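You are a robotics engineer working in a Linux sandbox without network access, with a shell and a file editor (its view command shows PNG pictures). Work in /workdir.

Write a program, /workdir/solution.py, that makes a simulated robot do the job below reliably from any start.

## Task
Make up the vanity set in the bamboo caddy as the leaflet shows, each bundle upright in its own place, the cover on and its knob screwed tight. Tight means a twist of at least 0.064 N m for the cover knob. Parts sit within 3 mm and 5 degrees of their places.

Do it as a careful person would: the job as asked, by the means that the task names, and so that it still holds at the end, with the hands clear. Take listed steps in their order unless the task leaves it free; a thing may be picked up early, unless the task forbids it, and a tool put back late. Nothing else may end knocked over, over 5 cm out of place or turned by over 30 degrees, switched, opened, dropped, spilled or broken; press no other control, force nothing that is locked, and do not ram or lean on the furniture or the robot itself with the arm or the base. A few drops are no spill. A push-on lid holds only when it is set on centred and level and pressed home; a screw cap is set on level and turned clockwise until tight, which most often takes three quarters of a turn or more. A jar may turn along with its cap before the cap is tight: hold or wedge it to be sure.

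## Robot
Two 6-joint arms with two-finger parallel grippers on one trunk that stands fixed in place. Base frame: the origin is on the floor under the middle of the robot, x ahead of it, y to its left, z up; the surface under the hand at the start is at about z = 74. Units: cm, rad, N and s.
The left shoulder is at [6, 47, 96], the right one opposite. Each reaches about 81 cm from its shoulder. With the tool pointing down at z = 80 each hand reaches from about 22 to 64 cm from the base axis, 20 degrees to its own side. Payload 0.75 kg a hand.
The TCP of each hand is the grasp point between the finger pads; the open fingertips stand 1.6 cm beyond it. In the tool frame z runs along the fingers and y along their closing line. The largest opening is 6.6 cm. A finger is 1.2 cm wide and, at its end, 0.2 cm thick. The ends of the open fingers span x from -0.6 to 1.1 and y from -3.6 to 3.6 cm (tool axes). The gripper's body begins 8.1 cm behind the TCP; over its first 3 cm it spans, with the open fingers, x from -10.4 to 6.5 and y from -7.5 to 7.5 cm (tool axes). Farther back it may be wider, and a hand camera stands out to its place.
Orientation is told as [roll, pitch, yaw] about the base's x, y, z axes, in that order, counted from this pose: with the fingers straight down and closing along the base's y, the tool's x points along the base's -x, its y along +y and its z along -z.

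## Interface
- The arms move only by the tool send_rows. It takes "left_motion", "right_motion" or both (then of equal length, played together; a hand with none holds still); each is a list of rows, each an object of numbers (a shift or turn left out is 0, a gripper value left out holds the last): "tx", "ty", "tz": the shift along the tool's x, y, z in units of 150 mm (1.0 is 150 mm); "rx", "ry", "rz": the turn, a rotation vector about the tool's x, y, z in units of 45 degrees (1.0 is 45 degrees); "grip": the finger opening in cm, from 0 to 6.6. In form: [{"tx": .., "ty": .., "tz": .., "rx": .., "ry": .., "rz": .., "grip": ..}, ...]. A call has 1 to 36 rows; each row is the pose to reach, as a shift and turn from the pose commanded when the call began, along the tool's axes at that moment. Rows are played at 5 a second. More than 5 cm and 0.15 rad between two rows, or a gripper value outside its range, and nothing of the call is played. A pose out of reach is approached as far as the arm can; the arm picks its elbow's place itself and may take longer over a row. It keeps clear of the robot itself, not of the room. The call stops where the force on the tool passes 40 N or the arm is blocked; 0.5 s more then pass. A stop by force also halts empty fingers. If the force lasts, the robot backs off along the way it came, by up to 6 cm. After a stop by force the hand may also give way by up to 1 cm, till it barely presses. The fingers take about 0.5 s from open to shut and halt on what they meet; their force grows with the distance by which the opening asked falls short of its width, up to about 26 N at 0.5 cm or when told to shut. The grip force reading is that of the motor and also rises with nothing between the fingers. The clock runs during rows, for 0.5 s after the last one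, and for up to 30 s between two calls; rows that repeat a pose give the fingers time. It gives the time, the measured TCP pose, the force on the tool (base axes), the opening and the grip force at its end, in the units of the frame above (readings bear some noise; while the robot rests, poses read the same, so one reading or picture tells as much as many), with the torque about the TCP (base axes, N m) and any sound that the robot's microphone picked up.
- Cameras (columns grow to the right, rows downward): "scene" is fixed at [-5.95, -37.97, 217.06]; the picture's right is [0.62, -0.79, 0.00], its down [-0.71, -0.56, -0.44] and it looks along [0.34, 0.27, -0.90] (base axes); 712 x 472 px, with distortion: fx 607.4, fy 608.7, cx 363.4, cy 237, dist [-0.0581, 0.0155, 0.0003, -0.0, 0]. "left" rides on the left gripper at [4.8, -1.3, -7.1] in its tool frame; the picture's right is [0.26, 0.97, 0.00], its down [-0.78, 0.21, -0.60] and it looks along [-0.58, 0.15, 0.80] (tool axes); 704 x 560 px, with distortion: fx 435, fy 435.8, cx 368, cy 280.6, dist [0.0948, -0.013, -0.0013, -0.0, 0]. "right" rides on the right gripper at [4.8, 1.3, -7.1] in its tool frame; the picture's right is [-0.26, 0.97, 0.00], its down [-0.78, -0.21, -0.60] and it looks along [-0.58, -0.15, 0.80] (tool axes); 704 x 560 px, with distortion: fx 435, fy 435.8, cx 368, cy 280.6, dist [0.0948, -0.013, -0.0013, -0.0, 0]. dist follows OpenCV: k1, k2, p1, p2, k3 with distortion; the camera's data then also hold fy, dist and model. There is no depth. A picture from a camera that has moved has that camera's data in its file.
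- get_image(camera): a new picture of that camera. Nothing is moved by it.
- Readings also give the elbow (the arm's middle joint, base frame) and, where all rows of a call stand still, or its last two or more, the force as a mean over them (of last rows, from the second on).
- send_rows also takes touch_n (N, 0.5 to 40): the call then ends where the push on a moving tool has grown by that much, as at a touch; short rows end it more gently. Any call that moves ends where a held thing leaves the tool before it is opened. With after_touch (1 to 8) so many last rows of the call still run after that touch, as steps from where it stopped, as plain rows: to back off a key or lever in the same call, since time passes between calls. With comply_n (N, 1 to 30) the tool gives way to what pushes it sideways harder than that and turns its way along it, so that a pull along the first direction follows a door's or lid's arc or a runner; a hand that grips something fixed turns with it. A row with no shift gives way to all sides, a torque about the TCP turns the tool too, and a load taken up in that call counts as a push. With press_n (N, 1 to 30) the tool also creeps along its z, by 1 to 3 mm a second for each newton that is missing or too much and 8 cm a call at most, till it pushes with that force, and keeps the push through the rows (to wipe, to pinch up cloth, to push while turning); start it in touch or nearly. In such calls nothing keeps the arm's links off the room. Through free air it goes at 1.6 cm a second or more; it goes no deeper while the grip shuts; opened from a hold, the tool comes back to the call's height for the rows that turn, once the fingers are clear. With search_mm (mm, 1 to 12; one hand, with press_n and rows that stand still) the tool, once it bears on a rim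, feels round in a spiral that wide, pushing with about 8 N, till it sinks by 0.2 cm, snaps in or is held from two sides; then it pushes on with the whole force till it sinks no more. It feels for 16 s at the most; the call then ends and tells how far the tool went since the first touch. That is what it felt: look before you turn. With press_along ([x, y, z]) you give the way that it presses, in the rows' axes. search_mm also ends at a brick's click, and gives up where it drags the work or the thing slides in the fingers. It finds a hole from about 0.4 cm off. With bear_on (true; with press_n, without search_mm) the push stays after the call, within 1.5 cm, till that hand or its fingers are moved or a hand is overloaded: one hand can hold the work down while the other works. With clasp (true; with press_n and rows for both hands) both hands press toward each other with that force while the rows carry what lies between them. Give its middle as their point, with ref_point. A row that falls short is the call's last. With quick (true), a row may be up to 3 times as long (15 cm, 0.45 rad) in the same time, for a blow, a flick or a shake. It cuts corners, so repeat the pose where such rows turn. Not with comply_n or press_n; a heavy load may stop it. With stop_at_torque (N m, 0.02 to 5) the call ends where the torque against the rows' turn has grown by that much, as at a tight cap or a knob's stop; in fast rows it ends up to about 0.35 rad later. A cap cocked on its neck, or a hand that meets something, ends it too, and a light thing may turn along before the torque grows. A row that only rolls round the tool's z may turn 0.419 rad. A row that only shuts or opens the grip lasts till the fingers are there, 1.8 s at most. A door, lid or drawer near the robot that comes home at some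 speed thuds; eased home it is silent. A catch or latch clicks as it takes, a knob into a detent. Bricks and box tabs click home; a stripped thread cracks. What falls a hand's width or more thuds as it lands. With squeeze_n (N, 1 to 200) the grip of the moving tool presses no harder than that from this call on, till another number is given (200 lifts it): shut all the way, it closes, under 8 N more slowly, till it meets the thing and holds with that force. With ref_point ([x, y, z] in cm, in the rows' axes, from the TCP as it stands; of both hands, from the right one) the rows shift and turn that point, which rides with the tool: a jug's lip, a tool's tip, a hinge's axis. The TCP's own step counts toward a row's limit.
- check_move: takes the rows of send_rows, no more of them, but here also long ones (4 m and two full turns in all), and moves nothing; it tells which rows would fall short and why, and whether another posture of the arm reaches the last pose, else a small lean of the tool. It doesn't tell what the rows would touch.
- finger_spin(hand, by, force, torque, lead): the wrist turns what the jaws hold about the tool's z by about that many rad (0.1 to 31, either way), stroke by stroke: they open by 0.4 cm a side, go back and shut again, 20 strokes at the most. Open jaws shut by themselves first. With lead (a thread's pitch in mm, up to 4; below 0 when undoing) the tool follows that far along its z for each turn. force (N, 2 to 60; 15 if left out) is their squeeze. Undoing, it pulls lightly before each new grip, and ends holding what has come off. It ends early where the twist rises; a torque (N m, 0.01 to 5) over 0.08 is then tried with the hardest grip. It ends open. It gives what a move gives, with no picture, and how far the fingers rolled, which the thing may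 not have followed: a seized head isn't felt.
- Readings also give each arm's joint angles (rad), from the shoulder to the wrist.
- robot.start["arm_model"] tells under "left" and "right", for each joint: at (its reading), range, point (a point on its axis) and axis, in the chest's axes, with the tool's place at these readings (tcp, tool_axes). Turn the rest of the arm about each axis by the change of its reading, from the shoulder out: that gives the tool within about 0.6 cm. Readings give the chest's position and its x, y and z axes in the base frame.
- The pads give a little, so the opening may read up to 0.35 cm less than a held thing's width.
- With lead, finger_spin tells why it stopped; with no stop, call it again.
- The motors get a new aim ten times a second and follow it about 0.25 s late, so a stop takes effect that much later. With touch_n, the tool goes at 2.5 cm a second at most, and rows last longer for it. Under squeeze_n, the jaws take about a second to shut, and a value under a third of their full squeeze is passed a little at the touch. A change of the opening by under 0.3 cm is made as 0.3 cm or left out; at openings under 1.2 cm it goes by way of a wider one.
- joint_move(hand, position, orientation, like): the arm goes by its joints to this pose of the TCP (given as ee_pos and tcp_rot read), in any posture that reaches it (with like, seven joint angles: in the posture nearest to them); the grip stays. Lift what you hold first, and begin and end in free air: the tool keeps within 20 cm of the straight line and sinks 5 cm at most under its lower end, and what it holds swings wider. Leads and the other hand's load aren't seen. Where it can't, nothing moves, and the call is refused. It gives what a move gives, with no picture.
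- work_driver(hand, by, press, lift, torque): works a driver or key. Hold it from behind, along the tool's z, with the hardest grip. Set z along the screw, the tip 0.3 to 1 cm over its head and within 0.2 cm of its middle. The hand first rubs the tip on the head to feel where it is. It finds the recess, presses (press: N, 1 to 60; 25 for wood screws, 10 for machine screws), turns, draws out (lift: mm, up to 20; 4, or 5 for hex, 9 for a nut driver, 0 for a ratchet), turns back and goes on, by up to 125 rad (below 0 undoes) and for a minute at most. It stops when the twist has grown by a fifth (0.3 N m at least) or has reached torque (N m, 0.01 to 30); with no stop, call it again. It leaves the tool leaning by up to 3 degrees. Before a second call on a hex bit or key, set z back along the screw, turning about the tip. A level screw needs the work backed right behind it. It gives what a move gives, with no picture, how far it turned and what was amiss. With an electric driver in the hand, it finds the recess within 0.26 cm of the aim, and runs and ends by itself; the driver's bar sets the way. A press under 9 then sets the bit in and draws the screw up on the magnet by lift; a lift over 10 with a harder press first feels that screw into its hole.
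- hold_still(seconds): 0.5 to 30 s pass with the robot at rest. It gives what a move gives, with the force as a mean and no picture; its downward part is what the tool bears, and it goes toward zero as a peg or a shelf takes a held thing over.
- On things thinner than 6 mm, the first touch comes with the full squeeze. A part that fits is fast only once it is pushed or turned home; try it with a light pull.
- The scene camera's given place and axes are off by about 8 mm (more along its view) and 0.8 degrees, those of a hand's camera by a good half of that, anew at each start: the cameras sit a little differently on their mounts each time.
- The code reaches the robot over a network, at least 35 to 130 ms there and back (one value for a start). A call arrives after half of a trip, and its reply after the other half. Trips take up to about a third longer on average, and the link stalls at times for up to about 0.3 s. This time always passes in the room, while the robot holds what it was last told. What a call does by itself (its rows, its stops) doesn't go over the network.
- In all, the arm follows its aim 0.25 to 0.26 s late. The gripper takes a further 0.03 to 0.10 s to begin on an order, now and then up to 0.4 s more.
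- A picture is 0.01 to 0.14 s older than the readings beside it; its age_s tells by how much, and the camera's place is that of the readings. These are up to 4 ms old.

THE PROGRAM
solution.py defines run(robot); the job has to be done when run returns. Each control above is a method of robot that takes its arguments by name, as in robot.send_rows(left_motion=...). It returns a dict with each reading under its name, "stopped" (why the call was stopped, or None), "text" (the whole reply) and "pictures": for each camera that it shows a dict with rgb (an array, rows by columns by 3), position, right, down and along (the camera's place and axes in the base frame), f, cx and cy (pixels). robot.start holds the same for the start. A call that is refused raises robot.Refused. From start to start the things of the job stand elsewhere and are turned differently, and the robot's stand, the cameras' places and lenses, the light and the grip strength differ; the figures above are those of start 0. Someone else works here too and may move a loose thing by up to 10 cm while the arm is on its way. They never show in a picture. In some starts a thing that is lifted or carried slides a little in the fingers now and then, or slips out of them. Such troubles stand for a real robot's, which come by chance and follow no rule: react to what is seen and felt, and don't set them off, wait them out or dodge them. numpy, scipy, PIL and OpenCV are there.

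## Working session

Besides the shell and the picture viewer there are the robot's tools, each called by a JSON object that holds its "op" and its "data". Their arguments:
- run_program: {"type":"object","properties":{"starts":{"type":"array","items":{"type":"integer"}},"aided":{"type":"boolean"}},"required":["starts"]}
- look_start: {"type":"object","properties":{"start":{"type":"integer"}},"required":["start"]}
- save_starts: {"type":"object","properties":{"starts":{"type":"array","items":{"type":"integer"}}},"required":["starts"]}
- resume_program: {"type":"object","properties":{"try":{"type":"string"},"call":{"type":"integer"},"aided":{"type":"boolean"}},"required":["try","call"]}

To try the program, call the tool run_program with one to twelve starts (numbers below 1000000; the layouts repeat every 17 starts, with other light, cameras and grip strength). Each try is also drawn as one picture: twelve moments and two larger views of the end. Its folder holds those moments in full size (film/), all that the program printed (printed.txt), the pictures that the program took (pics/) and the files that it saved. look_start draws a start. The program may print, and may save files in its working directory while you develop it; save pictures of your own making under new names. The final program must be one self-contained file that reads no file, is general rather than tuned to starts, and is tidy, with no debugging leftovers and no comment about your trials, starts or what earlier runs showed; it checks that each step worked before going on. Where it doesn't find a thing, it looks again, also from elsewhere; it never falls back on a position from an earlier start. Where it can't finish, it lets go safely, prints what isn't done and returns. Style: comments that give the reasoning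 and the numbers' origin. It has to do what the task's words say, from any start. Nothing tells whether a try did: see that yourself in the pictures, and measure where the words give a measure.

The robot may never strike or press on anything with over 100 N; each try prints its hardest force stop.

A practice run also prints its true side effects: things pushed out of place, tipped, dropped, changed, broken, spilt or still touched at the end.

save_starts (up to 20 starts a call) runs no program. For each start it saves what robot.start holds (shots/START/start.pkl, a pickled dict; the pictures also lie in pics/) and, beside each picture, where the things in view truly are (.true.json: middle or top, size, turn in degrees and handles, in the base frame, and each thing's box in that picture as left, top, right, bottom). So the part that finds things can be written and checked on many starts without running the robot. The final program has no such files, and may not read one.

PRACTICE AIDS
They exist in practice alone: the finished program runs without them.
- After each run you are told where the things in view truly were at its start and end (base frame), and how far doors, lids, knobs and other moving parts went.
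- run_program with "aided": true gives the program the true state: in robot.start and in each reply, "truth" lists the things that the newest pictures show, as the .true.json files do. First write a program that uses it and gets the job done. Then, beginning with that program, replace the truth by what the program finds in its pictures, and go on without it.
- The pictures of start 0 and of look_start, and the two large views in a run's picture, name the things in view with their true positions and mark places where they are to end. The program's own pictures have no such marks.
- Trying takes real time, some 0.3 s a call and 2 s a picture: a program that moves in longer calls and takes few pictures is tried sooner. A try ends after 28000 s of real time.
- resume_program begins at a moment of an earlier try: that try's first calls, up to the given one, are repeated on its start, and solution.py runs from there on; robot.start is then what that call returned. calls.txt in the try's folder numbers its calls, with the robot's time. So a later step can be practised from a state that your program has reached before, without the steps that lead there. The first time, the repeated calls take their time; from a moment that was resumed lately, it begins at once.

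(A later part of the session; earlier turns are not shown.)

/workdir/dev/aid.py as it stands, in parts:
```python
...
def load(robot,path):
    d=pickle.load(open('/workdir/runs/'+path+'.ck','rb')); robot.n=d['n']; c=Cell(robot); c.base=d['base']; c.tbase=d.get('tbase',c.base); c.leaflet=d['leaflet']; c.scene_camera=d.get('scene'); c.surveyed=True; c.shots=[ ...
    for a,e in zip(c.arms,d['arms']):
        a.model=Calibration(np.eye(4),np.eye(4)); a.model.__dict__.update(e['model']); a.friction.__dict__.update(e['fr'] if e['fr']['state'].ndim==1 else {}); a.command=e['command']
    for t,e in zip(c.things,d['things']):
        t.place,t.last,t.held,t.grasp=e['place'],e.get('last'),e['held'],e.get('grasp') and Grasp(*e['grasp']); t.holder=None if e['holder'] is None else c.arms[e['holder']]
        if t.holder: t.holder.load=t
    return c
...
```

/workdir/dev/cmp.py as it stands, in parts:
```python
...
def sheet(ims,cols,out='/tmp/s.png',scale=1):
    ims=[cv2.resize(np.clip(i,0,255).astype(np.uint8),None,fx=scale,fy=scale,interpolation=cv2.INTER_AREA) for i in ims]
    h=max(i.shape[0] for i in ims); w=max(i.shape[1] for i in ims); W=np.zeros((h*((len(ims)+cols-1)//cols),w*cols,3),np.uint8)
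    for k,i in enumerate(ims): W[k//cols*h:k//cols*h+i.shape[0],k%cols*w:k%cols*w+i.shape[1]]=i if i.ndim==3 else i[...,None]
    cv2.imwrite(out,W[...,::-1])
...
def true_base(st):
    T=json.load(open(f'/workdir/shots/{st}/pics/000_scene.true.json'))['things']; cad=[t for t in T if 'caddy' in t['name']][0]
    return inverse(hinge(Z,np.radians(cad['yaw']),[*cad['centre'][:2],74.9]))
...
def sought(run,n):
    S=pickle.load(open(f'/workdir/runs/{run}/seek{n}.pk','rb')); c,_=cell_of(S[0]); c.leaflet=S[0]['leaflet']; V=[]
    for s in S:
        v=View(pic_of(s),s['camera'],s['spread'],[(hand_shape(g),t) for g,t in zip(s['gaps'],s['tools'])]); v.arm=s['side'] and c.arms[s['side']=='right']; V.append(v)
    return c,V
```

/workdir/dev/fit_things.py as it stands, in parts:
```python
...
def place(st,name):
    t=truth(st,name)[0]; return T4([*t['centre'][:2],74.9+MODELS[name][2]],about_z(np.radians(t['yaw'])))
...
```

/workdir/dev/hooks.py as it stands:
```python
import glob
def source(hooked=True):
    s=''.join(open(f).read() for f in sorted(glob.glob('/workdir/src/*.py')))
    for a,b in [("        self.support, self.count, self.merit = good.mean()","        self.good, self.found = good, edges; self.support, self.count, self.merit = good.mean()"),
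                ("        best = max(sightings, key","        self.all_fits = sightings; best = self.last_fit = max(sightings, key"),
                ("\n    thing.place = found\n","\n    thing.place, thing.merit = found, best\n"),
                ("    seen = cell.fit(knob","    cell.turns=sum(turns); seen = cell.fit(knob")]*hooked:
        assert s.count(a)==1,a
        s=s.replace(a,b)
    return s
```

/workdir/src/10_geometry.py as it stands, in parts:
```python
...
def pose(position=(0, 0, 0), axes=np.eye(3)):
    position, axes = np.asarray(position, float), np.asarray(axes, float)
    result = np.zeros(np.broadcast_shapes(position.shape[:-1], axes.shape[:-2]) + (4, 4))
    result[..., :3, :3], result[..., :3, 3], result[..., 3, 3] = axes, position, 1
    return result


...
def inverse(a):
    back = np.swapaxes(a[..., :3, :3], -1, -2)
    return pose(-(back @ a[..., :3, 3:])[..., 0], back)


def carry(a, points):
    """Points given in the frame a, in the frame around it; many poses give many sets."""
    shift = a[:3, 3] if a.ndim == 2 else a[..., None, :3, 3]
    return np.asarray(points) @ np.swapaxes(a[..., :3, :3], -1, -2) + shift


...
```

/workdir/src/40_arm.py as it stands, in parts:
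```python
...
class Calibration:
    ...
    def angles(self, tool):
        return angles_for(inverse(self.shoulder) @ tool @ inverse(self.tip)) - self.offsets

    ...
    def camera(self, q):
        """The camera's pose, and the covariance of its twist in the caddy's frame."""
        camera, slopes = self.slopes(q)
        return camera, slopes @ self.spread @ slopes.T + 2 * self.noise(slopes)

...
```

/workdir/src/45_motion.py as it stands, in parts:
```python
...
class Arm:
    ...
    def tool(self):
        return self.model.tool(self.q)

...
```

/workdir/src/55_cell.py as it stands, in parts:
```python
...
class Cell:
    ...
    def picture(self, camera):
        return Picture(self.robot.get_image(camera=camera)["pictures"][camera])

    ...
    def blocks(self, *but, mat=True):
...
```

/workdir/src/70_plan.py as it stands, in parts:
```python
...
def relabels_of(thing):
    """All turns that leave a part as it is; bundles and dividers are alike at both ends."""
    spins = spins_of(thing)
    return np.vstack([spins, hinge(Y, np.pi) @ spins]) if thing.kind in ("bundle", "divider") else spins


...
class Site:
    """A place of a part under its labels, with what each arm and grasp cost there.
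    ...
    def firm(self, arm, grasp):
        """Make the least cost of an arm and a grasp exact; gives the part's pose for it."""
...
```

View /tmp/s.png

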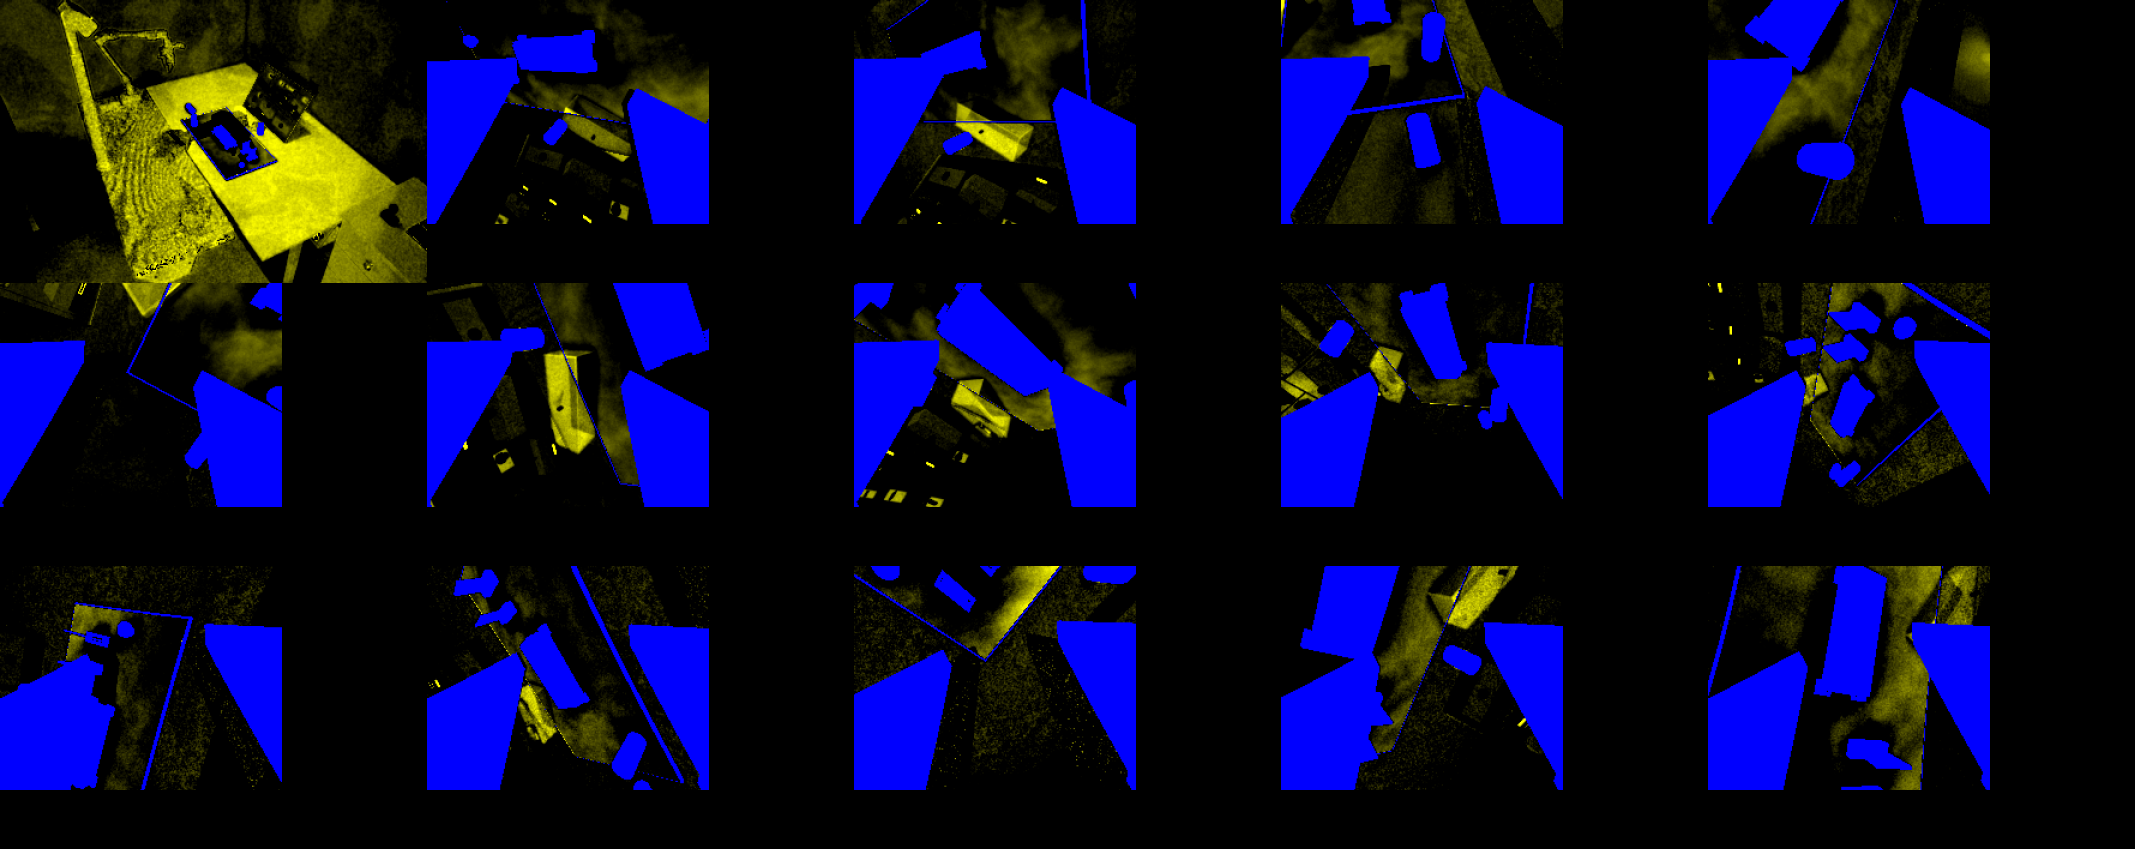

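{"op": "save_starts", "data": {"starts": [50,51,52,53,54,55,56,57,58,59,60,61,62,63,64,65,66,67,68,69]}}

```text
shots/50: start.pkl, pics/000_scene.true.json, pics/000_right.true.json, pics/000_left.true.json
shots/51: start.pkl, pics/000_scene.true.json, pics/000_right.true.json, pics/000_left.true.json
shots/52: start.pkl, pics/000_scene.true.json, pics/000_right.true.json, pics/000_left.true.json
shots/53: start.pkl, pics/000_scene.true.json, pics/000_right.true.json, pics/000_left.true.json
shots/54: start.pkl, pics/000_scene.true.json, pics/000_right.true.json, pics/000_left.true.json
shots/55: start.pkl, pics/000_scene.true.json, pics/000_right.true.json, pics/000_left.true.json
shots/56: start.pkl, pics/000_scene.true.json, pics/000_right.true.json, pics/000_left.true.json
shots/57: start.pkl, pics/000_scene.true.json, pics/000_right.true.json, pics/000_left.true.json
shots/58: start.pkl, pics/000_scene.true.json, pics/000_right.true.json, pics/000_left.true.json
shots/59: start.pkl, pics/000_scene.true.json, pics/000_right.true.json, pics/000_left.true.json
shots/60: start.pkl, pics/000_scene.true.json, pics/000_right.true.json, pics/000_left.true.json
shots/61: start.pkl, pics/000_scene.true.json, pics/000_right.true.json, pics/000_left.true.json
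shots/62: start.pkl, pics/000_scene.true.json, pics/000_right.true.json, pics/000_left.true.json
shots/63: start.pkl, pics/000_scene.true.json, pics/000_right.true.json, pics/000_left.true.json
shots/64: start.pkl, pics/000_scene.true.json, pics/000_right.true.json, pics/000_left.true.json
shots/65: start.pkl, pics/000_scene.true.json, pics/000_right.true.json, pics/000_left.true.json
shots/66: start.pkl, pics/000_scene.true.json, pics/000_right.true.json, pics/000_left.true.json
shots/67: start.pkl, pics/000_scene.true.json, pics/000_right.true.json, pics/000_left.true.json
shots/68: start.pkl, pics/000_scene.true.json, pics/000_right.true.json, pics/000_left.true.json
shots/69: start.pkl, pics/000_scene.true.json, pics/000_right.true.json, pics/000_left.true.json
```

```bash
cd /workdir && export OMP_NUM_THREADS=1 OPENBLAS_NUM_THREADS=1; python3 - <<'E'
import sys; sys.path.insert(0,'/workdir/dev')
from cmp import *
ims=[]
for st in list(range(17))+list(range(50,70)):
    p=pickle.load(open(f'shots/{st}/start.pkl','rb'))['pictures']['scene']; print(st,np.round(p['position']).astype(int),int(p['f']),end='; ')
    if st>=50: ims.append(cv2.resize(p['rgb'],(356,236),interpolation=cv2.INTER_AREA))
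sheet(ims,5)
c,V=sought('030_start40',34); print(carry(inverse(true_base(6)),V[0].camera[:3,3]),V[0].picture.focal)
E
```

```text
0 [ -6 -38 217] 607; 1 [ 36   8 177] 427; 2 [ 38  -3 175] 413; 3 [ 32 -27 172] 558; 4 [ 21  21 169] 551; 5 [ -5   1 208] 607; 6 [ 11 -14 207] 607; 7 [ 32 -10 178] 451; 8 [ 12  11 178] 481; 9 [ 42  12 173] 457; 10 [-33 -70 192] 607; 11 [ 23  -1 176] 451; 12 [ 32 -19 188] 607; 13 [  5  -7 208] 607; 14 [  8  21 169] 440; 15 [ 22  23 172] 550; 16 [ 17 -30 207] 607; 50 [  8  15 208] 607; 51 [ 31  17 172] 558; 52 [ 36  34 172] 607; 53 [ 14 -33 184] 607; 54 [  5 -24 205] 607; 55 [ 18   5 172] 487; 56 [  7  -3 212] 607; 57 [ 17 -14 171] 436; 58 [ 11   2 210] 607; 59 [ 20 -85 163] 454; 60 [ 24 -34 188] 607; 61 [ 40  22 174] 472; 62 [ 14   4 210] 607; 63 [ 14 -50 182] 607; 64 [ 22  -4 176] 590; 65 [ 25  35 171] 558; 66 [ 17  10 173] 436; 67 [ 17  24 171] 560; 68 [ 31  20 172] 567; 69 [ 15 -27 206] 607; [ -26.52 -139.21  201.29] [607.4 608.7]
```

View /tmp/s.png

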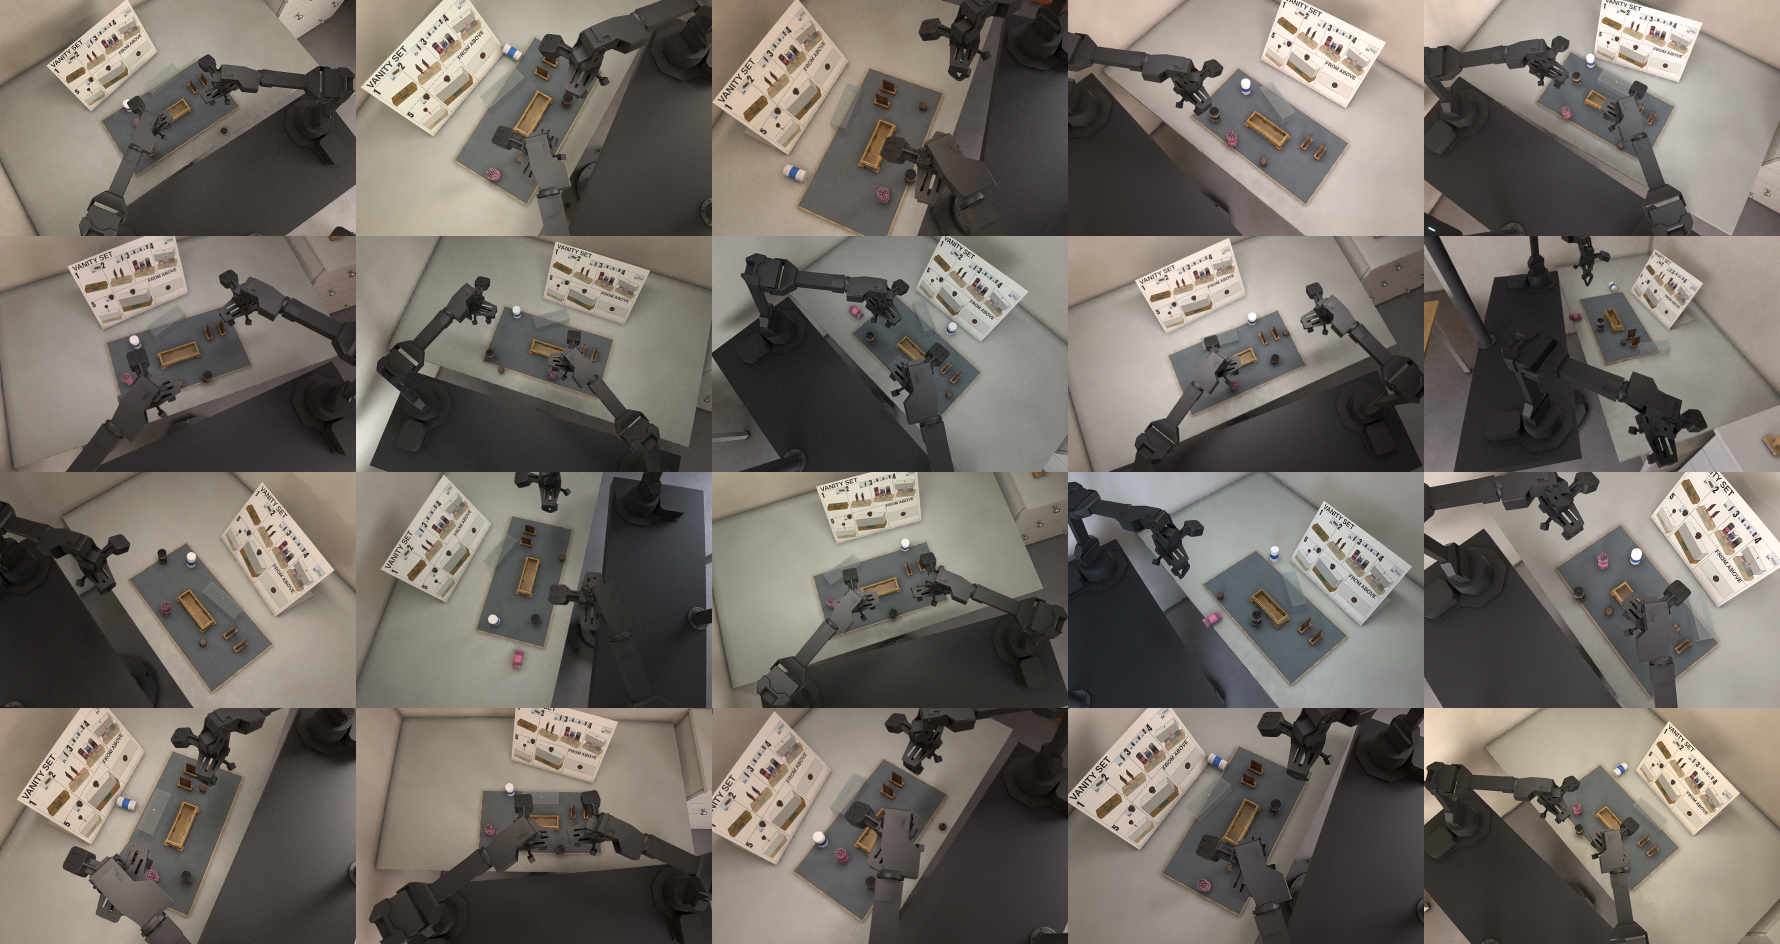

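```bash
cd /workdir && export OMP_NUM_THREADS=1 OPENBLAS_NUM_THREADS=1; ls runs/030_start46/*.ck | xargs -n1 basename | tr '\n' ' '; python3 - <<'E'
import sys; sys.path.insert(0,'/workdir/dev')
from cmp import *
c=load(NoRobot,'030_start46/at147'); t=c.bundles[1]; a=c.arms[0]; print(a.model.offsets,a.model.shoulder[:3,3],t.place[:3,3])
L=t.place@relabels_of(t); s=Site(c,t,L,t.grasps,c.blocks(t))
for i,g in enumerate(t.grasps):
    b=s.costs[:,0,i].min()
    if np.isfinite(b):
        P=L[s.costs[:,0,i].argmin()]@g.tool; s.firm(0,i); print(i,round(np.degrees(np.arccos(-g.tool[2,2]))),'%.1f %.1f'%(b,s.costs[:,0,i].min()),a.model.angles(P),a.model.angles(P@pose((0,0,-7.5)))[[2,4]])
E
awk '/== insert_divider right/,/== take pink/' runs/030_start48/log.txt | grep -v ' l n' | sed 's/ \+/ /g; s/F\[.*gap/gap/' | cut -c1-150 | head -56
```

```text
at113.ck at147.ck at149.ck at160.ck at181.ck at225.ck at257.ck at263.ck at280.ck at290.ck at296.ck at338.ck at35.ck at387.ck at393.ck at405.ck at416.ck at422.ck at73.ck [-0.   -0.   -0.01 -0.   -0.02 -0.03] [-54.87 -45.84  21.06] [-19.09  19.24   2.55]
12 52 3.0 inf [-0.42  1.16  0.79 -0.44  0.35 -2.57] [1.28 0.22]
13 52 3.3 inf [-0.42  1.17  0.74 -0.39  0.38  0.52] [1.25 0.24]
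28 52 2.9 inf [-0.42  1.14  0.8  -0.43  0.36 -2.58] [1.28 0.23]
29 52 3.2 inf [-0.42  1.16  0.75 -0.38  0.39  0.51] [1.25 0.25]
== insert_divider right divider #82 t196
 #83 r n15 q2 1.06 lag[-2 -5 7 2 3 0] gap 4.22 [2.58 0.11 8.84] tilt(-0.5,-0.1) yaw -0.1 
v010 #86 right ok2 B0.8 T119/0.73 B0.8 T84/0.51 d0.11/2 [2.65 0.19 8.82] tilt(-1.5,-1.8) yaw 0.2 | true [2.61 0.16 8.8 ] tilt 1 yaw 0
 #87 r n12 q2 1.25 lag[ -7 27 -18 6 13 -1] gap 4.22 [ 2.56 -0.27 8.14] tilt(-0.4,-11.3) yaw 0.2 
 #88 r n3 q2 1.27 lag[-4 22 -4 6 -3 -2] gap 4.22 [ 2.49 -0.47 8.16] tilt(-0.0,-11.5) yaw -0.1 
v011 #90 right ok2 B0.8 T114/0.83 B0.7 T102/0.41 d0.10/2 [ 2.5 -0.57 8.13] tilt(0.1,-9.7) yaw 0.3 | true [ 2.38 -0.53 8.2 ] tilt 10 yaw 0
 #91 r n6 q2 1.30 lag[ -5 19 -3 8 1 -10] gap 4.22 [ 2.57 -0.49 7.98] tilt(-0.1,-11.5) yaw 0.1 
 #92 r n3 q2 1.30 lag[-2 -6 -1 1 -3 -4] gap 4.22 [ 2.5 -0.59 7.93] tilt(-0.1,-11.6) yaw -0.0 
 #93 r n4 q2 1.30 lag[-2 -7 -9 -4 5 11] gap 4.22 [ 2.47 -0.55 7.57] tilt(-0.1,-11.5) yaw -0.3 
 #94 r n3 q2 1.30 lag[ -2 -10 -14 8 -6 1] gap 4.22 [ 2.6 -0.48 7.51] tilt(-0.5,-11.7) yaw -0.2 
 #95 r n6 q2 1.30 lag[ -8 -12 -14 -2 3 9] gap 4.22 [ 2.43 -0.34 7.57] tilt(0.4,-11.8) yaw -0.6 
 #96 r n3 q2 1.31 lag[ -5 -5 -23 13 -5 -8] gap 4.22 [ 2.49 -0.41 7.58] tilt(0.2,-12.2) yaw -0.4 
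 #97 r n14 q2 1.32 lag[ -7 -9 -19 5 2 1] gap 4.22 [ 2.76 -0.41 7.6 ] tilt(-0.3,-12.3) yaw -0.3 
 #98 r n14 q2 1.30 lag[ -5 -5 -22 -4 1 12] gap 4.22 [ 2.72 -0.38 7.44] tilt(-1.1,-12.4) yaw -0.5 
 #99 r n6 q2 1.28 lag[-3 25 1 5 6 -5] gap 4.22 [ 2.57 -0.42 8.69] tilt(-1.3,-12.4) yaw -0.2 
!! the right divider catches
== insert_divider right divider #99 t229
 #100 r n8 q2 1.09 lag[ 5 -7 9 2 -2 4] gap 4.22 [ 2.38 -0.05 8.98] tilt(-0.0,-0.1) yaw -0.1 
v012 #102 right ok0 B0.8 T92/0.63 B0.7 T115/0.79 d0.27/7 [ 2.19 -0.04 9.11] tilt(7.3,0.1) yaw -0.5 | true [ 2.2 -0.02 9.1 ] tilt 7 yaw 0
 #103 r n14 q2 1.16 lag[ -8 25 -13 3 8 -3] gap 4.22 [ 2.62 -0.32 8.16] tilt(-0.3,-11.3) yaw -0.1 
 #104 r n3 q2 1.16 lag[ -7 25 -13 0 9 4] gap 4.22 [ 2.55 -0.42 8.16] tilt(-0.3,-11.3) yaw -0.1 
v013 #106 right ok2 B0.8 T111/0.77 B0.8 T96/0.39 d0.27/4 [ 2.79 -0.44 8.14] tilt(-4.6,-11.7) yaw -0.0 | true [ 2.48 -0.43 8.3 ] tilt 11 yaw 0
 #107 r n7 q2 1.23 lag[ 3 23 -8 2 1 1] gap 4.22 [ 2.42 -0.58 7.9 ] tilt(0.0,-11.5) yaw 0.1 
 #108 r n3 q2 1.24 lag[ 3 20 -5 4 1 -3] gap 4.22 [ 2.48 -0.58 7.98] tilt(0.0,-11.5) yaw 0.2 
 #109 r n4 q2 1.24 lag[ 3 -5 -8 -2 0 1] gap 4.22 [ 2.51 -0.49 7.46] tilt(0.0,-11.6) yaw -0.2 
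 #110 r n4 q2 1.25 lag[ -7 -10 -13 0 -4 5] gap 4.22 [ 2.3 -0.4 7.48] tilt(0.6,-12.0) yaw -0.5 
 #111 r n3 q2 1.25 lag[ -3 0 -34 7 -1 -3] gap 4.22 [ 2.29 -0.41 7.51] tilt(0.6,-12.4) yaw -0.3 
 #112 r n14 q2 1.28 lag[ -7 -12 -10 3 -4 0] gap 4.22 [ 2.9 -0.51 7.41] tilt(0.0,-12.6) yaw -0.2 
 #113 r n14 q2 1.26 lag[ -6 -10 -16 4 -5 4] gap 4.22 [ 2.73 -0.44 7.39] tilt(-0.4,-12.7) yaw -0.5 
 #114 r n6 q2 1.25 lag[-1 20 7 -1 -1 -2] gap 4.22 [ 2.54 -0.58 8.86] tilt(-0.3,-13.0) yaw -0.2 
!! the right divider catches
== insert_divider right divider #114 t253
 #115 r n8 q2 1.01 lag[ 4 -7 12 0 -5 3] gap 4.22 [2.48 0.02 8.82] tilt(-0.1,-0.2) yaw -0.1 
v014 #117 right ok0 B0.8 T98/0.67 B0.7 T93/0.75 d0.40/7 [2.16 0.01 9.03] tilt(7.3,0.2) yaw 0.2 | true [2.21 0.08 9.1 ] tilt 7 yaw 0
 #118 r n14 q2 1.10 lag[ -3 26 -15 1 6 -3] gap 4.22 [ 2.37 -0.56 8.16] tilt(-0.1,-11.4) yaw 0.2 
v015 #120 right ok1 B0.8 T108/0.66 B0.8 T89/0.49 d0.08/1 [ 2.35 -0.64 8.2 ] tilt(-0.3,-10.7) yaw 1.0 | true [ 2.28 -0.52 8.3 ] tilt 11 yaw 0
 #121 r n5 q2 1.12 lag[ -6 25 -13 3 7 -8] gap 4.22 [ 2.52 -0.44 7.88] tilt(-0.1,-11.4) yaw 0.2 
 #122 r n3 q2 1.13 lag[-5 24 -9 2 3 -7] gap 4.22 [ 2.53 -0.51 7.85] tilt(-0.1,-11.4) yaw 0.2 
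 #123 r n4 q2 1.13 lag[ -3 -3 -14 0 10 -1] gap 4.22 [ 2.44 -0.7 7.43] tilt(-0.2,-11.4) yaw 0.1 
 #124 r n4 q2 1.14 lag[ -3 -2 -18 -4 10 2] gap 4.22 [ 2.44 -0.65 7.02] tilt(-0.1,-11.5) yaw -0.1 
 #125 r n8 q2 1.08 lag[ 0 -11 14 -1 -8 7] gap 4.22 [ 2.56 -0.52 7.2 ] tilt(0.3,-7.1) yaw -0.4 
 #126 r n9 q2 1.02 lag[ 3 -6 8 0 -4 3] gap 4.22 [ 2.43 -0.48 6.64] tilt(0.1,-4.8) yaw -0.1 
 #127 r n10 q2 0.94 lag[ 3 -4 6 2 -1 0] gap 4.22 [ 2.41 -0.15 5.92] tilt(0.1,-1.2) yaw 0.0 
v016 #129 right ok0 B0.8 T82/0.80 B0.7 T77/0.05 d0.06/3 [ 2.47 -0.17 5.89] tilt(-0.5,-1.5) yaw 2.6 | true [ 2.5 -0.13 5.8 ] tilt 2 yaw -1
 #130 r n9 q2 0.94 lag[ 5 -12 -10 -3 10 -9] gap 4.22 [ 2.41 -0.04 5.35] tilt(-0.0,-0.4) yaw 0.5 
 #131 r n3 q2 0.94 lag[ 0 -1 -13 8 4 1] gap 4.22 [ 2.8 -0.19 4.69] tilt(-1.2,0.1) yaw 0.6 
 #132 r n7 q2 0.95 lag[ 3 -4 -10 -3 10 5] gap 4.22 [ 2.58 -0.04 3.81] tilt(-0.4,0.1) yaw -0.0 
v017 #134 right ok0 B0.8 T38/0.84 B0.7 T47/0.45 d0.07/1 [2.57 0.03 3.79] tilt(0.2,-0.3) yaw -0.8 | true [2.51 0.07 3.9 ] tilt 0 yaw -1
 #135 r n1 q2 0.95 lag[ 1 -1 -2 3 0 -2] gap 4.22 [2.57 0.03 3.79] tilt(0.2,-0.3) yaw -0.8 
 #136 r n3 q2 0.95 lag[ 1 -1 -2 3 5 -2] gap 5.81 [2.45 0.01 5.58] 
 #137 r n13 q2 1.04 lag[ 4 26 -14 2 1 1] gap 5.81 [ 5.03 -0.21 12.51] 
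== seen_at_rest right divider #137 t284
v018 #139 right ok0 B0.8 T55/0.71 B0.8 T71/0.92 d0.09/1 [2.5 0.01 3.85] tilt(-0.3,0.1) yaw -1.2 | true [2.51 0.07 3.9 ] tilt 0 yaw -1
== advance #139 t284
== plan pink bundle #139 t284
 -> left 0.0 w3.7 0u 0d goal
```

```bash
cd /workdir && ls && ls src dev runs | head -120 && wc -l src/* dev/*.py
```

```text
dev
pics
runs
shots
solution.py
src
start0
dev:
aid.py
armdata.pkl
b.py
base0.py
board.pkl
build.py
cmp.py
e1.py
e2.py
e3.py
e4.py
e5.py
e6.py
e7.py
e8.py
e9.py
ed.py
f2.sh
fake.py
fingers.pkl
fingers2.pkl
fit_arm.py
fit_board.py
fit_fingers.py
fit_things.py
geo0.py
hooks.py
kin0.py
lagfit.py
lg.sh
lib.py
lint.py
models.py
mont.py
plan_test.py
rp.py
sh.py
show_board.py
trace.py

runs:
002_start2
003_start2
004_start3
004_start4
004_start7
005_start3
006_start4
006_start7
007_start13
007_start5
008_start3
009_start3
010_start3
011_start3
012_start3
013_start3
014_start3
015_start3
016_start0
016_start1
016_start10
016_start11
016_start2
016_start3
016_start4
016_start5
016_start6
016_start7
016_start8
016_start9
017_start0
017_start1
017_start12
017_start4
017_start6
018_start13
018_start14
018_start15
018_start16
018_start3
018_start9
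019_start3
019_start9
020_start3
020_start9
021_start3
021_start9
022_start3
022_start9
023_start1
023_start10
023_start16
023_start4
024_start1
024_start10
024_start16
024_start4
025_start4
026_start4
027_start1
028_start1
029_start21
029_start33
029_start34
029_start36
030_start40
030_start42
030_start46
030_start48

src:
10_geometry.py
20_shapes.py
25_things.py
30_vision.py
35_search.py
40_arm.py
45_motion.py
   118 src/10_geometry.py
   125 src/20_shapes.py
   120 src/25_things.py
   269 src/30_vision.py
   165 src/35_search.py
   166 src/40_arm.py
   136 src/45_motion.py
    73 src/50_room.py
   221 src/55_cell.py
    95 src/60_survey.py
   144 src/62_seek.py
   192 src/70_plan.py
   321 src/80_skills.py
   111 src/90_job.py
    49 dev/aid.py
    82 dev/b.py
    33 dev/base0.py
     5 dev/build.py
    78 dev/cmp.py
    22 dev/e1.py
    25 dev/e2.py
    17 dev/e3.py
    31 dev/e4.py
    43 dev/e5.py
    13 dev/e6.py
    20 dev/e7.py
     7 dev/e8.py
    20 dev/e9.py
     6 dev/ed.py
    85 dev/fake.py
    37 dev/fit_arm.py
    34 dev/fit_board.py
    35 dev/fit_fingers.py
    39 dev/fit_things.py
    32 dev/geo0.py
    10 dev/hooks.py
    20 dev/kin0.py
    24 dev/lagfit.py
    35 dev/lib.py
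    13 dev/lint.py
    71 dev/models.py
    13 dev/mont.py
    17 dev/plan_test.py
    17 dev/rp.py
     9 dev/sh.py
    12 dev/show_board.py
    49 dev/trace.py
  3259 total
```

```bash
cd /workdir && cat src/10_geometry.py src/20_shapes.py src/25_things.py
```

```text
from collections import namedtuple
from contextlib import suppress
from copy import copy
from functools import lru_cache
from itertools import permutations, product

import cv2
import numpy as np
from scipy.spatial import ConvexHull
from scipy.spatial.transform import Rotation


class Trouble(Exception):
    """A step did not go as planned; the job goes on from what is then seen."""


class Jam(Trouble):
    """A held part did not go in; it is lifted and tried again."""


# ---------------------------------------------------------------------------
# Poses. A pose is a 4x4 matrix; a twist is (shift in cm, rotation vector).
# ---------------------------------------------------------------------------

X, Y, Z = range(3)
UP = np.array([0.0, 0.0, 1.0])


def unit(v):
    v = np.asarray(v, float)
    return v / np.maximum(np.linalg.norm(v, axis=-1, keepdims=True), 1e-12)


def length(v):
    return np.linalg.norm(v, axis=-1)


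def turn(vector):
    vector = np.array(vector, float)
    return cv2.Rodrigues(vector)[0] if vector.ndim == 1 else Rotation.from_rotvec(vector).as_matrix()


def turn_of(matrix):
    return Rotation.from_matrix(matrix).as_rotvec()


def swing(start, end):
    """The smallest rotation that takes one direction to another."""
    start, end = unit(start), unit(end)
    return turn(unit(np.cross(start, end)) * np.arccos(np.clip(start @ end, -1, 1)))


def pose(position=(0, 0, 0), axes=np.eye(3)):
    position, axes = np.asarray(position, float), np.asarray(axes, float)
    result = np.zeros(np.broadcast_shapes(position.shape[:-1], axes.shape[:-2]) + (4, 4))
    result[..., :3, :3], result[..., :3, 3], result[..., 3, 3] = axes, position, 1
    return result


def hinge(axis, angle, position=(0, 0, 0)):
    """The pose at a position that is turned about x, y or z; many angles give many poses."""
    angle = np.asarray(angle, float)
    a, b = (axis + 1) % 3, (axis + 2) % 3
    axes = np.zeros(angle.shape + (3, 3))
    axes[..., axis, axis] = 1
    axes[..., a, a] = axes[..., b, b] = np.cos(angle)
    axes[..., b, a], axes[..., a, b] = np.sin(angle), -np.sin(angle)
    return pose(position, axes)


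def inverse(a):
    back = np.swapaxes(a[..., :3, :3], -1, -2)
    return pose(-(back @ a[..., :3, 3:])[..., 0], back)


def carry(a, points):
    """Points given in the frame a, in the frame around it; many poses give many sets."""
    shift = a[:3, 3] if a.ndim == 2 else a[..., None, :3, 3]
    return np.asarray(points) @ np.swapaxes(a[..., :3, :3], -1, -2) + shift


def nudge(a, twist):
    """The pose a, shifted and turned along its own axes."""
    return a @ pose(twist[..., :3], turn(twist[..., 3:]))


def twist_between(a, b):
    """The twist for which nudge(a, twist) is b."""
    step = inverse(a) @ b
    return np.concatenate([step[..., :3, 3], turn_of(step[..., :3, :3])], -1)


def adjoint(a):
    """The matrix that takes a twist along the axes of a to the frame around it."""
    axes = a[..., :3, :3]
    result = np.zeros(a.shape[:-2] + (6, 6))
    result[..., :3, :3] = result[..., 3:, 3:] = axes
    result[..., :3, 3:] = np.cross(a[..., :3, 3:], axes, axis=-2)
    return result


def shifted(a, shift):
    """The pose a, shifted along the axes around it."""
    return pose(a[..., :3, 3] + shift, a[..., :3, :3])


def raised(a, height):
    return shifted(a, height * UP)


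def between(a, b, shares):
    """Poses on the straight way from a to b."""
    return nudge(a, np.outer(shares, twist_between(a, b)))


def spread_of(*deviations):
    """A covariance from standard deviations."""
    return np.diag(np.hstack(deviations) ** 2)


# ---------------------------------------------------------------------------
# Shapes: unions of convex solids, which a ray caster can trace.
# ---------------------------------------------------------------------------

# Colours of upward faces in a hand camera's picture. Only their ratios are
# used, so exposure and colour cast drop out.
COLOURS = {
    "table": (143, 145, 142), "mat": (74, 80, 85), "beech": (150, 128, 95),
    "bamboo": (140, 108, 62), "label": (55, 110, 88), "block": (105, 80, 57),
    "walnut": (77, 56, 44), "pink": (185, 98, 128), "pink tips": (135, 95, 108),
    "pink sticks": (115, 63, 78), "black": (42, 42, 43), "sticks": (103, 87, 70),
    "white": (228, 226, 232), "blue": (58, 98, 172), "steel": (185, 185, 185),
    "robot": (34, 32, 31), "paper": (200, 198, 192), "clear": (135, 145, 147),
}
MATERIAL = {name: number for number, name in enumerate(COLOURS)}
PALETTE = np.array(list(COLOURS.values()), float)


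class Solid:
    """The convex hull of some points."""

    def __init__(self, points, material, traced=True):
        self.points = np.array(points, float)
        self.material = MATERIAL[material]
        hull = ConvexHull(self.points)
        _, first, face = np.unique(hull.equations.round(5), axis=0,
                                   return_index=True, return_inverse=True)
        self.normals = hull.equations[first, :3].astype(np.float32)
        self.offsets = -hull.equations[first, 3].astype(np.float32)
        self.middle = (self.points.min(0) + self.points.max(0)) / 2
        self.radius = np.linalg.norm(self.points - self.middle, axis=1).max()
        self.edges = []
        for i, others in enumerate(hull.neighbors if traced else ()):
            for k, j in enumerate(others):
                if i < j and face[i] != face[j]:
                    a, b = np.delete(hull.simplices[i], k)
                    self.edges.append((a, b, hull.equations[i, :3], hull.equations[j, :3]))


def box(xs, ys, zs, material, traced=True):
    return Solid([(x, y, z) for x in xs for y in ys for z in zs], material, traced)


def lathe(profile, material, sides=24):
    """A convex turned solid from (radius, height) pairs."""
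    angles = np.arange(sides) * 2 * np.pi / sides
    return Solid([(r * np.cos(a), r * np.sin(a), z) for r, z in profile for a in angles], material)


class Shape:
    """Solids in one frame, with points strewn along their edges. Unless creased, only its outline shows."""

    def __init__(self, solids, spacing=0.2, creased=True, roughness=0.0):
        self.solids, self.creased, self.roughness = solids, creased, roughness
        self.corners = np.vstack([s.points for s in solids])
        rows, base = [], 0
        for solid in solids:
            for a, b, n1, n2 in solid.edges:
                span = length(solid.points[a] - solid.points[b])
                # Long edges get their points more thinly, or they would outvote the rest.
                count = max(1, int(round(min(span, 3 * np.sqrt(span)) / spacing)))
                rows += [(base + a, base + b, (i + 0.5) / count, *n1, *n2, solid.material)
                         for i in range(count)]
            base += len(solid.points)
        rows = np.array(rows).reshape(-1, 10)
        rows = rows[np.random.default_rng(0).permutation(len(rows))]
        self.ends, self.share = rows[:, :2].astype(int), rows[:, 2:3]
        start, end = self.corners[self.ends[:, 0]], self.corners[self.ends[:, 1]]
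        self.points = start + (end - start) * self.share
        self.tangents = unit(end - start)
        self.faces = rows[:, 3:9].reshape(-1, 2, 3)
        self.sharp = self.faces.prod(1).sum(1) < 0.9  # the others only stand for a round face
        self.materials = rows[:, 9].astype(int)


def trace(things, eye, rays):
    """Follow unit rays from the eye through [(shape, pose)].

    Gives, for each ray, the distance, material and normal of the first opaque
    face, the number and summed light of the clear walls before it, and the index of the thing hit.
    """
    count = len(rays)
    depth = np.full(count, 1e4)
    material = np.full(count, MATERIAL["table"])
    normal = np.tile(UP, (count, 1))
    owner = np.full(count, -1)
    clear = []
    for index, (shape, place) in enumerate(things):
        origin = (eye - place[:3, 3]) @ place[:3, :3]
        local = (rays @ place[:3, :3]).astype(np.float32)
        for solid in shape.solids:
            offset = solid.middle - origin
            near = np.flatnonzero(local @ offset > np.sqrt(max(offset @ offset - solid.radius ** 2, 0))
                                  if offset @ offset > solid.radius ** 2 else np.ones(count))
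            if not len(near):
                continue
            slope = local[near] @ solid.normals.T
            slope[np.abs(slope) < 1e-7] = 1e-7
            cut = (solid.offsets - solid.normals @ origin.astype(np.float32)) / slope
            entries = np.where(slope < 0, cut, -1e9)
            enter = entries.max(1)
            hit = (enter < np.where(slope > 0, cut, 1e9).min(1)) & (enter > 0)
            if solid.material == MATERIAL["clear"]:
                rise = solid.normals[entries[hit].argmax(1)] @ place[2, :3]
                clear.append((near[hit], enter[hit], 0.74 + 0.26 * rise))
                continue
            hit &= enter < depth[near]
            which = near[hit]
            depth[which], material[which], owner[which] = enter[hit], solid.material, index
            normal[which] = solid.normals[entries[hit].argmax(1)] @ place[:3, :3].T
    layers = np.zeros((count, 2))
    for which, enter, light in clear:
        layers[which] += np.c_[np.ones(len(which)), light] * (enter < depth[which])[:, None]
    return depth, material, normal, layers, owner


def shade(material, normal, layers):
    """The colour that a traced ray should show: light comes from above."""
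    light = np.where(material == MATERIAL["robot"], 1.0, 0.62 + 0.38 * normal[:, 2])
    colour = PALETTE[material] * light[:, None]
    walls, glow = layers[:, :1], layers[:, 1:]
    through = 0.73 ** walls
    return colour * through + PALETTE[MATERIAL["clear"]] * glow / np.maximum(walls, 1) * (1 - through)


# ---------------------------------------------------------------------------
# The kit and the hand. Sizes are measured in the hand cameras' pictures.
#
# All places are given in the caddy's frame: the origin is on the mat under the
# caddy's middle, x runs along the caddy to the robot's right, y away from it.
# ---------------------------------------------------------------------------

TABLE_TOP = -0.9
MAT_HEIGHT = 74 - TABLE_TOP  # in the base frame
LEAFLET_HALF, LEAFLET_LEAN = np.array([21.0, 14.85, 0.1]), np.radians(60)  # an A3 card on a stand
BOARD_MIDDLE, BOARD_HALF = np.array([0.0, 1.0]), np.array([28.0, 15.0])
CADDY_FLOOR, CADDY_SHOULDER, CADDY_RIM = 0.6, 3.15, 3.98
SLOTS = (-2.5, 2.5)
THREAD, PITCH = 0.6, 0.1  # how far the knob sinks as it is screwed on, in all and in one turn
HOLDERS = ((15.0, 5.0), (21.0, 5.0))
HOLDER_FLOOR, HOLDER_RIM = 0.3, 1.49
HOLDER_PLACES = [pose((x, y, HOLDER_FLOOR + 3.3)) for x, y in HOLDERS]
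SIDES = (-1, 1)


def board_shape():
    """The board with its mat, the two holders and the caddy in its corner blocks."""
    solids = [box((-28, 28), (-14, 16), (TABLE_TOP, -0.19), "beech"),
              box((-27.6, 27.6), (-13.6, 15.6), (-0.2, 0), "mat"),
              box((-7.4, 7.4), (-2.2, 2.2), (0, CADDY_FLOOR), "bamboo"),
              box((-2.5, 2.5), (-2.92, -2.9), (1.24, 2.66), "label")]
    lip = [(7.4, 2.2, CADDY_SHOULDER), (7.75, 2.54, CADDY_SHOULDER), (7.75, 2.54, 3.76),
           (7.58, 2.38, CADDY_RIM), (7.4, 2.2, CADDY_RIM)]
    flare = [(0.24, 3.6), (0.55, 3.6), (0.41, CADDY_RIM), (0.57, CADDY_RIM)]
    for a in SIDES:
        solids += [box((-8.1, 8.1), (a * 2.2, a * 2.9), (0, CADDY_SHOULDER), "bamboo"),
                   box((a * 7.4, a * 8.1), (-2.2, 2.2), (0, CADDY_SHOULDER), "bamboo"),
                   Solid([(b * x, a * y, z) for b in SIDES for x, y, z in lip], "bamboo"),
                   Solid([(a * x, b * y, z) for b in SIDES for x, y, z in lip], "bamboo")]
        for x, y in HOLDERS:
            solids += [box((x + a * 0.4, x + a * 1.1), (y - 2.8, y + 2.8), (0, HOLDER_RIM), "block"),
                       box((x - 0.4, x + 0.4), (y + a * 2.37, y + a * 2.8), (0, HOLDER_RIM), "block")]
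        for b in SIDES:
            solids += [box((a * 8.18, a * 8.76), (b * 1.58, b * 3.56), (0, 0.93), "block"),
                       box((a * 6.77, a * 8.18), (b * 2.98, b * 3.56), (0, 0.93), "block")]
            for x in SLOTS:
                rib = (a * 1.8, a * 2.2)
                solids += [box((x + b * 0.24, x + b * 0.55), rib, (CADDY_FLOOR, 3.6), "bamboo"),
                           Solid([(x + b * u, y, z) for y in rib for u, z in flare], "bamboo")]
    return Shape(solids)


BOARD = board_shape()
TABLE = Shape([box((-150, 150), (-150, 150), (-5, TABLE_TOP), "table", traced=False)])
LEAFLET = Shape([box(*np.outer(LEAFLET_HALF, SIDES), "paper")], 0.15)


def swab_shape(band, sticks, tips):
    solids = [lathe([(1.79, -1.34), (1.79, 1.34)], band)]
    for a in SIDES:
        solids += [lathe([(1.77, a * 1.34), (1.77, a * 2.5)], sticks),
                   lathe([(1.79, a * 2.5), (1.79, a * 3.4), (1.65, a * 3.68)], tips)]
    return Shape(solids, roughness=0.09)


def pad_shape():
    return Shape([lathe([(1.87, -1.23), (1.87, 1.23)], "blue")]
                 + [lathe([(1.86, a * 1.23), (1.86, a * 3.42)], "white") for a in SIDES])


def knob_shape():
    return Shape([lathe([(0.9, -1.3), (0.9, -0.76)], "walnut", 16),
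                  lathe([(0.6, -0.76), (0.6, -0.5)], "walnut", 16),
                  lathe([(0.6, -0.5), (1.38, -0.16), (1.38, 0.94), (1.09, 1.27)], "walnut")], 0.12)


STUD_WIDTH = 0.58
STUD = lathe([(STUD_WIDTH / 2, 2.9), (STUD_WIDTH / 2, 3.9)], "steel", 12)
STUD.edges = []  # it mirrors light and dark, so it is sought as a patch


def cover_shape():
    """Thin sheets just inside the rounded edges. The lower rim drowns in its own shadow."""
    sheets = [box((-8.05, 8.05), (-2.85, 2.85), (2.85, 2.87), "clear")]
    for a in SIDES:
        sheets += [box((-8.05, 8.05), (a * 2.84, a * 2.85), (-2.7, 2.85), "clear"),
                   box((a * 8.04, a * 8.05), (-2.84, 2.84), (-2.7, 2.85), "clear")]
    # Each edge is traced once: the top's outline, and the corners of the long walls.
    sheets[0].edges = [e for e in sheets[0].edges if sheets[0].points[list(e[:2]), 2].min() > 2.86]
    for wall in sheets[1::2]:
        wall.edges = [e for e in wall.edges if np.ptp(wall.points[list(e[:2]), 2]) and abs(wall.points[e[0], 1]) > 2.845]
    for wall in sheets[2::2]:
        wall.edges = []
    return Shape(sheets + [STUD])


def finger_corners(side, gap, back, grown=0.0):
    """A finger's cross-sections at its tip and back (cm) behind it; it tapers evenly."""
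    tip = np.array([(0.875, 0), (-0.175, 0), (0.875, 0.03), (-0.175, 0.03)])
    taper = np.array([(0.1, 0.094), (-0.346, 0.094), (0.182, 0.486), (-0.34, 0.486)])
    outward = grown * np.array([(1, -1), (-1, -1), (1, 1), (-1, 1)])
    return np.array([(x, side * (gap / 2 + y), 1.6 - depth + grown)
                     for depth in (0, back) for x, y in tip + depth * taper + outward])


def finger_shape(gap):
    """The last 3.6 cm of the fingers, whose outlines tell where the camera sits."""
    fingers = [Solid(finger_corners(side, gap, 3.6), "robot") for side in SIDES]
    for finger in fingers:
        finger.edges = [edge for edge in finger.edges if min(edge[:2]) < 4]  # they go on at the back
    return Shape(fingers, 0.1)


@lru_cache(maxsize=8)
def hand_shape(gap):
    """The hand as something that hides things, a little larger than it is."""
    solids = [box((-3.5, 3.2), (-7, 7), (-13, -8.1), "robot", traced=False),
              box((-10.4, -3), (-2.5, 2.5), (-14, -8.1), "robot", traced=False)]
    for side in SIDES:
        solids += [Solid(finger_corners(side, gap, 7.2, 0.06), "robot", traced=False),
                   box((-2.9, 1.9), (side * (gap / 2 + 0.5), side * (gap / 2 + 4.4)), (-8.1, -4.5),
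                       "robot", traced=False)]
    return Shape(solids)
```

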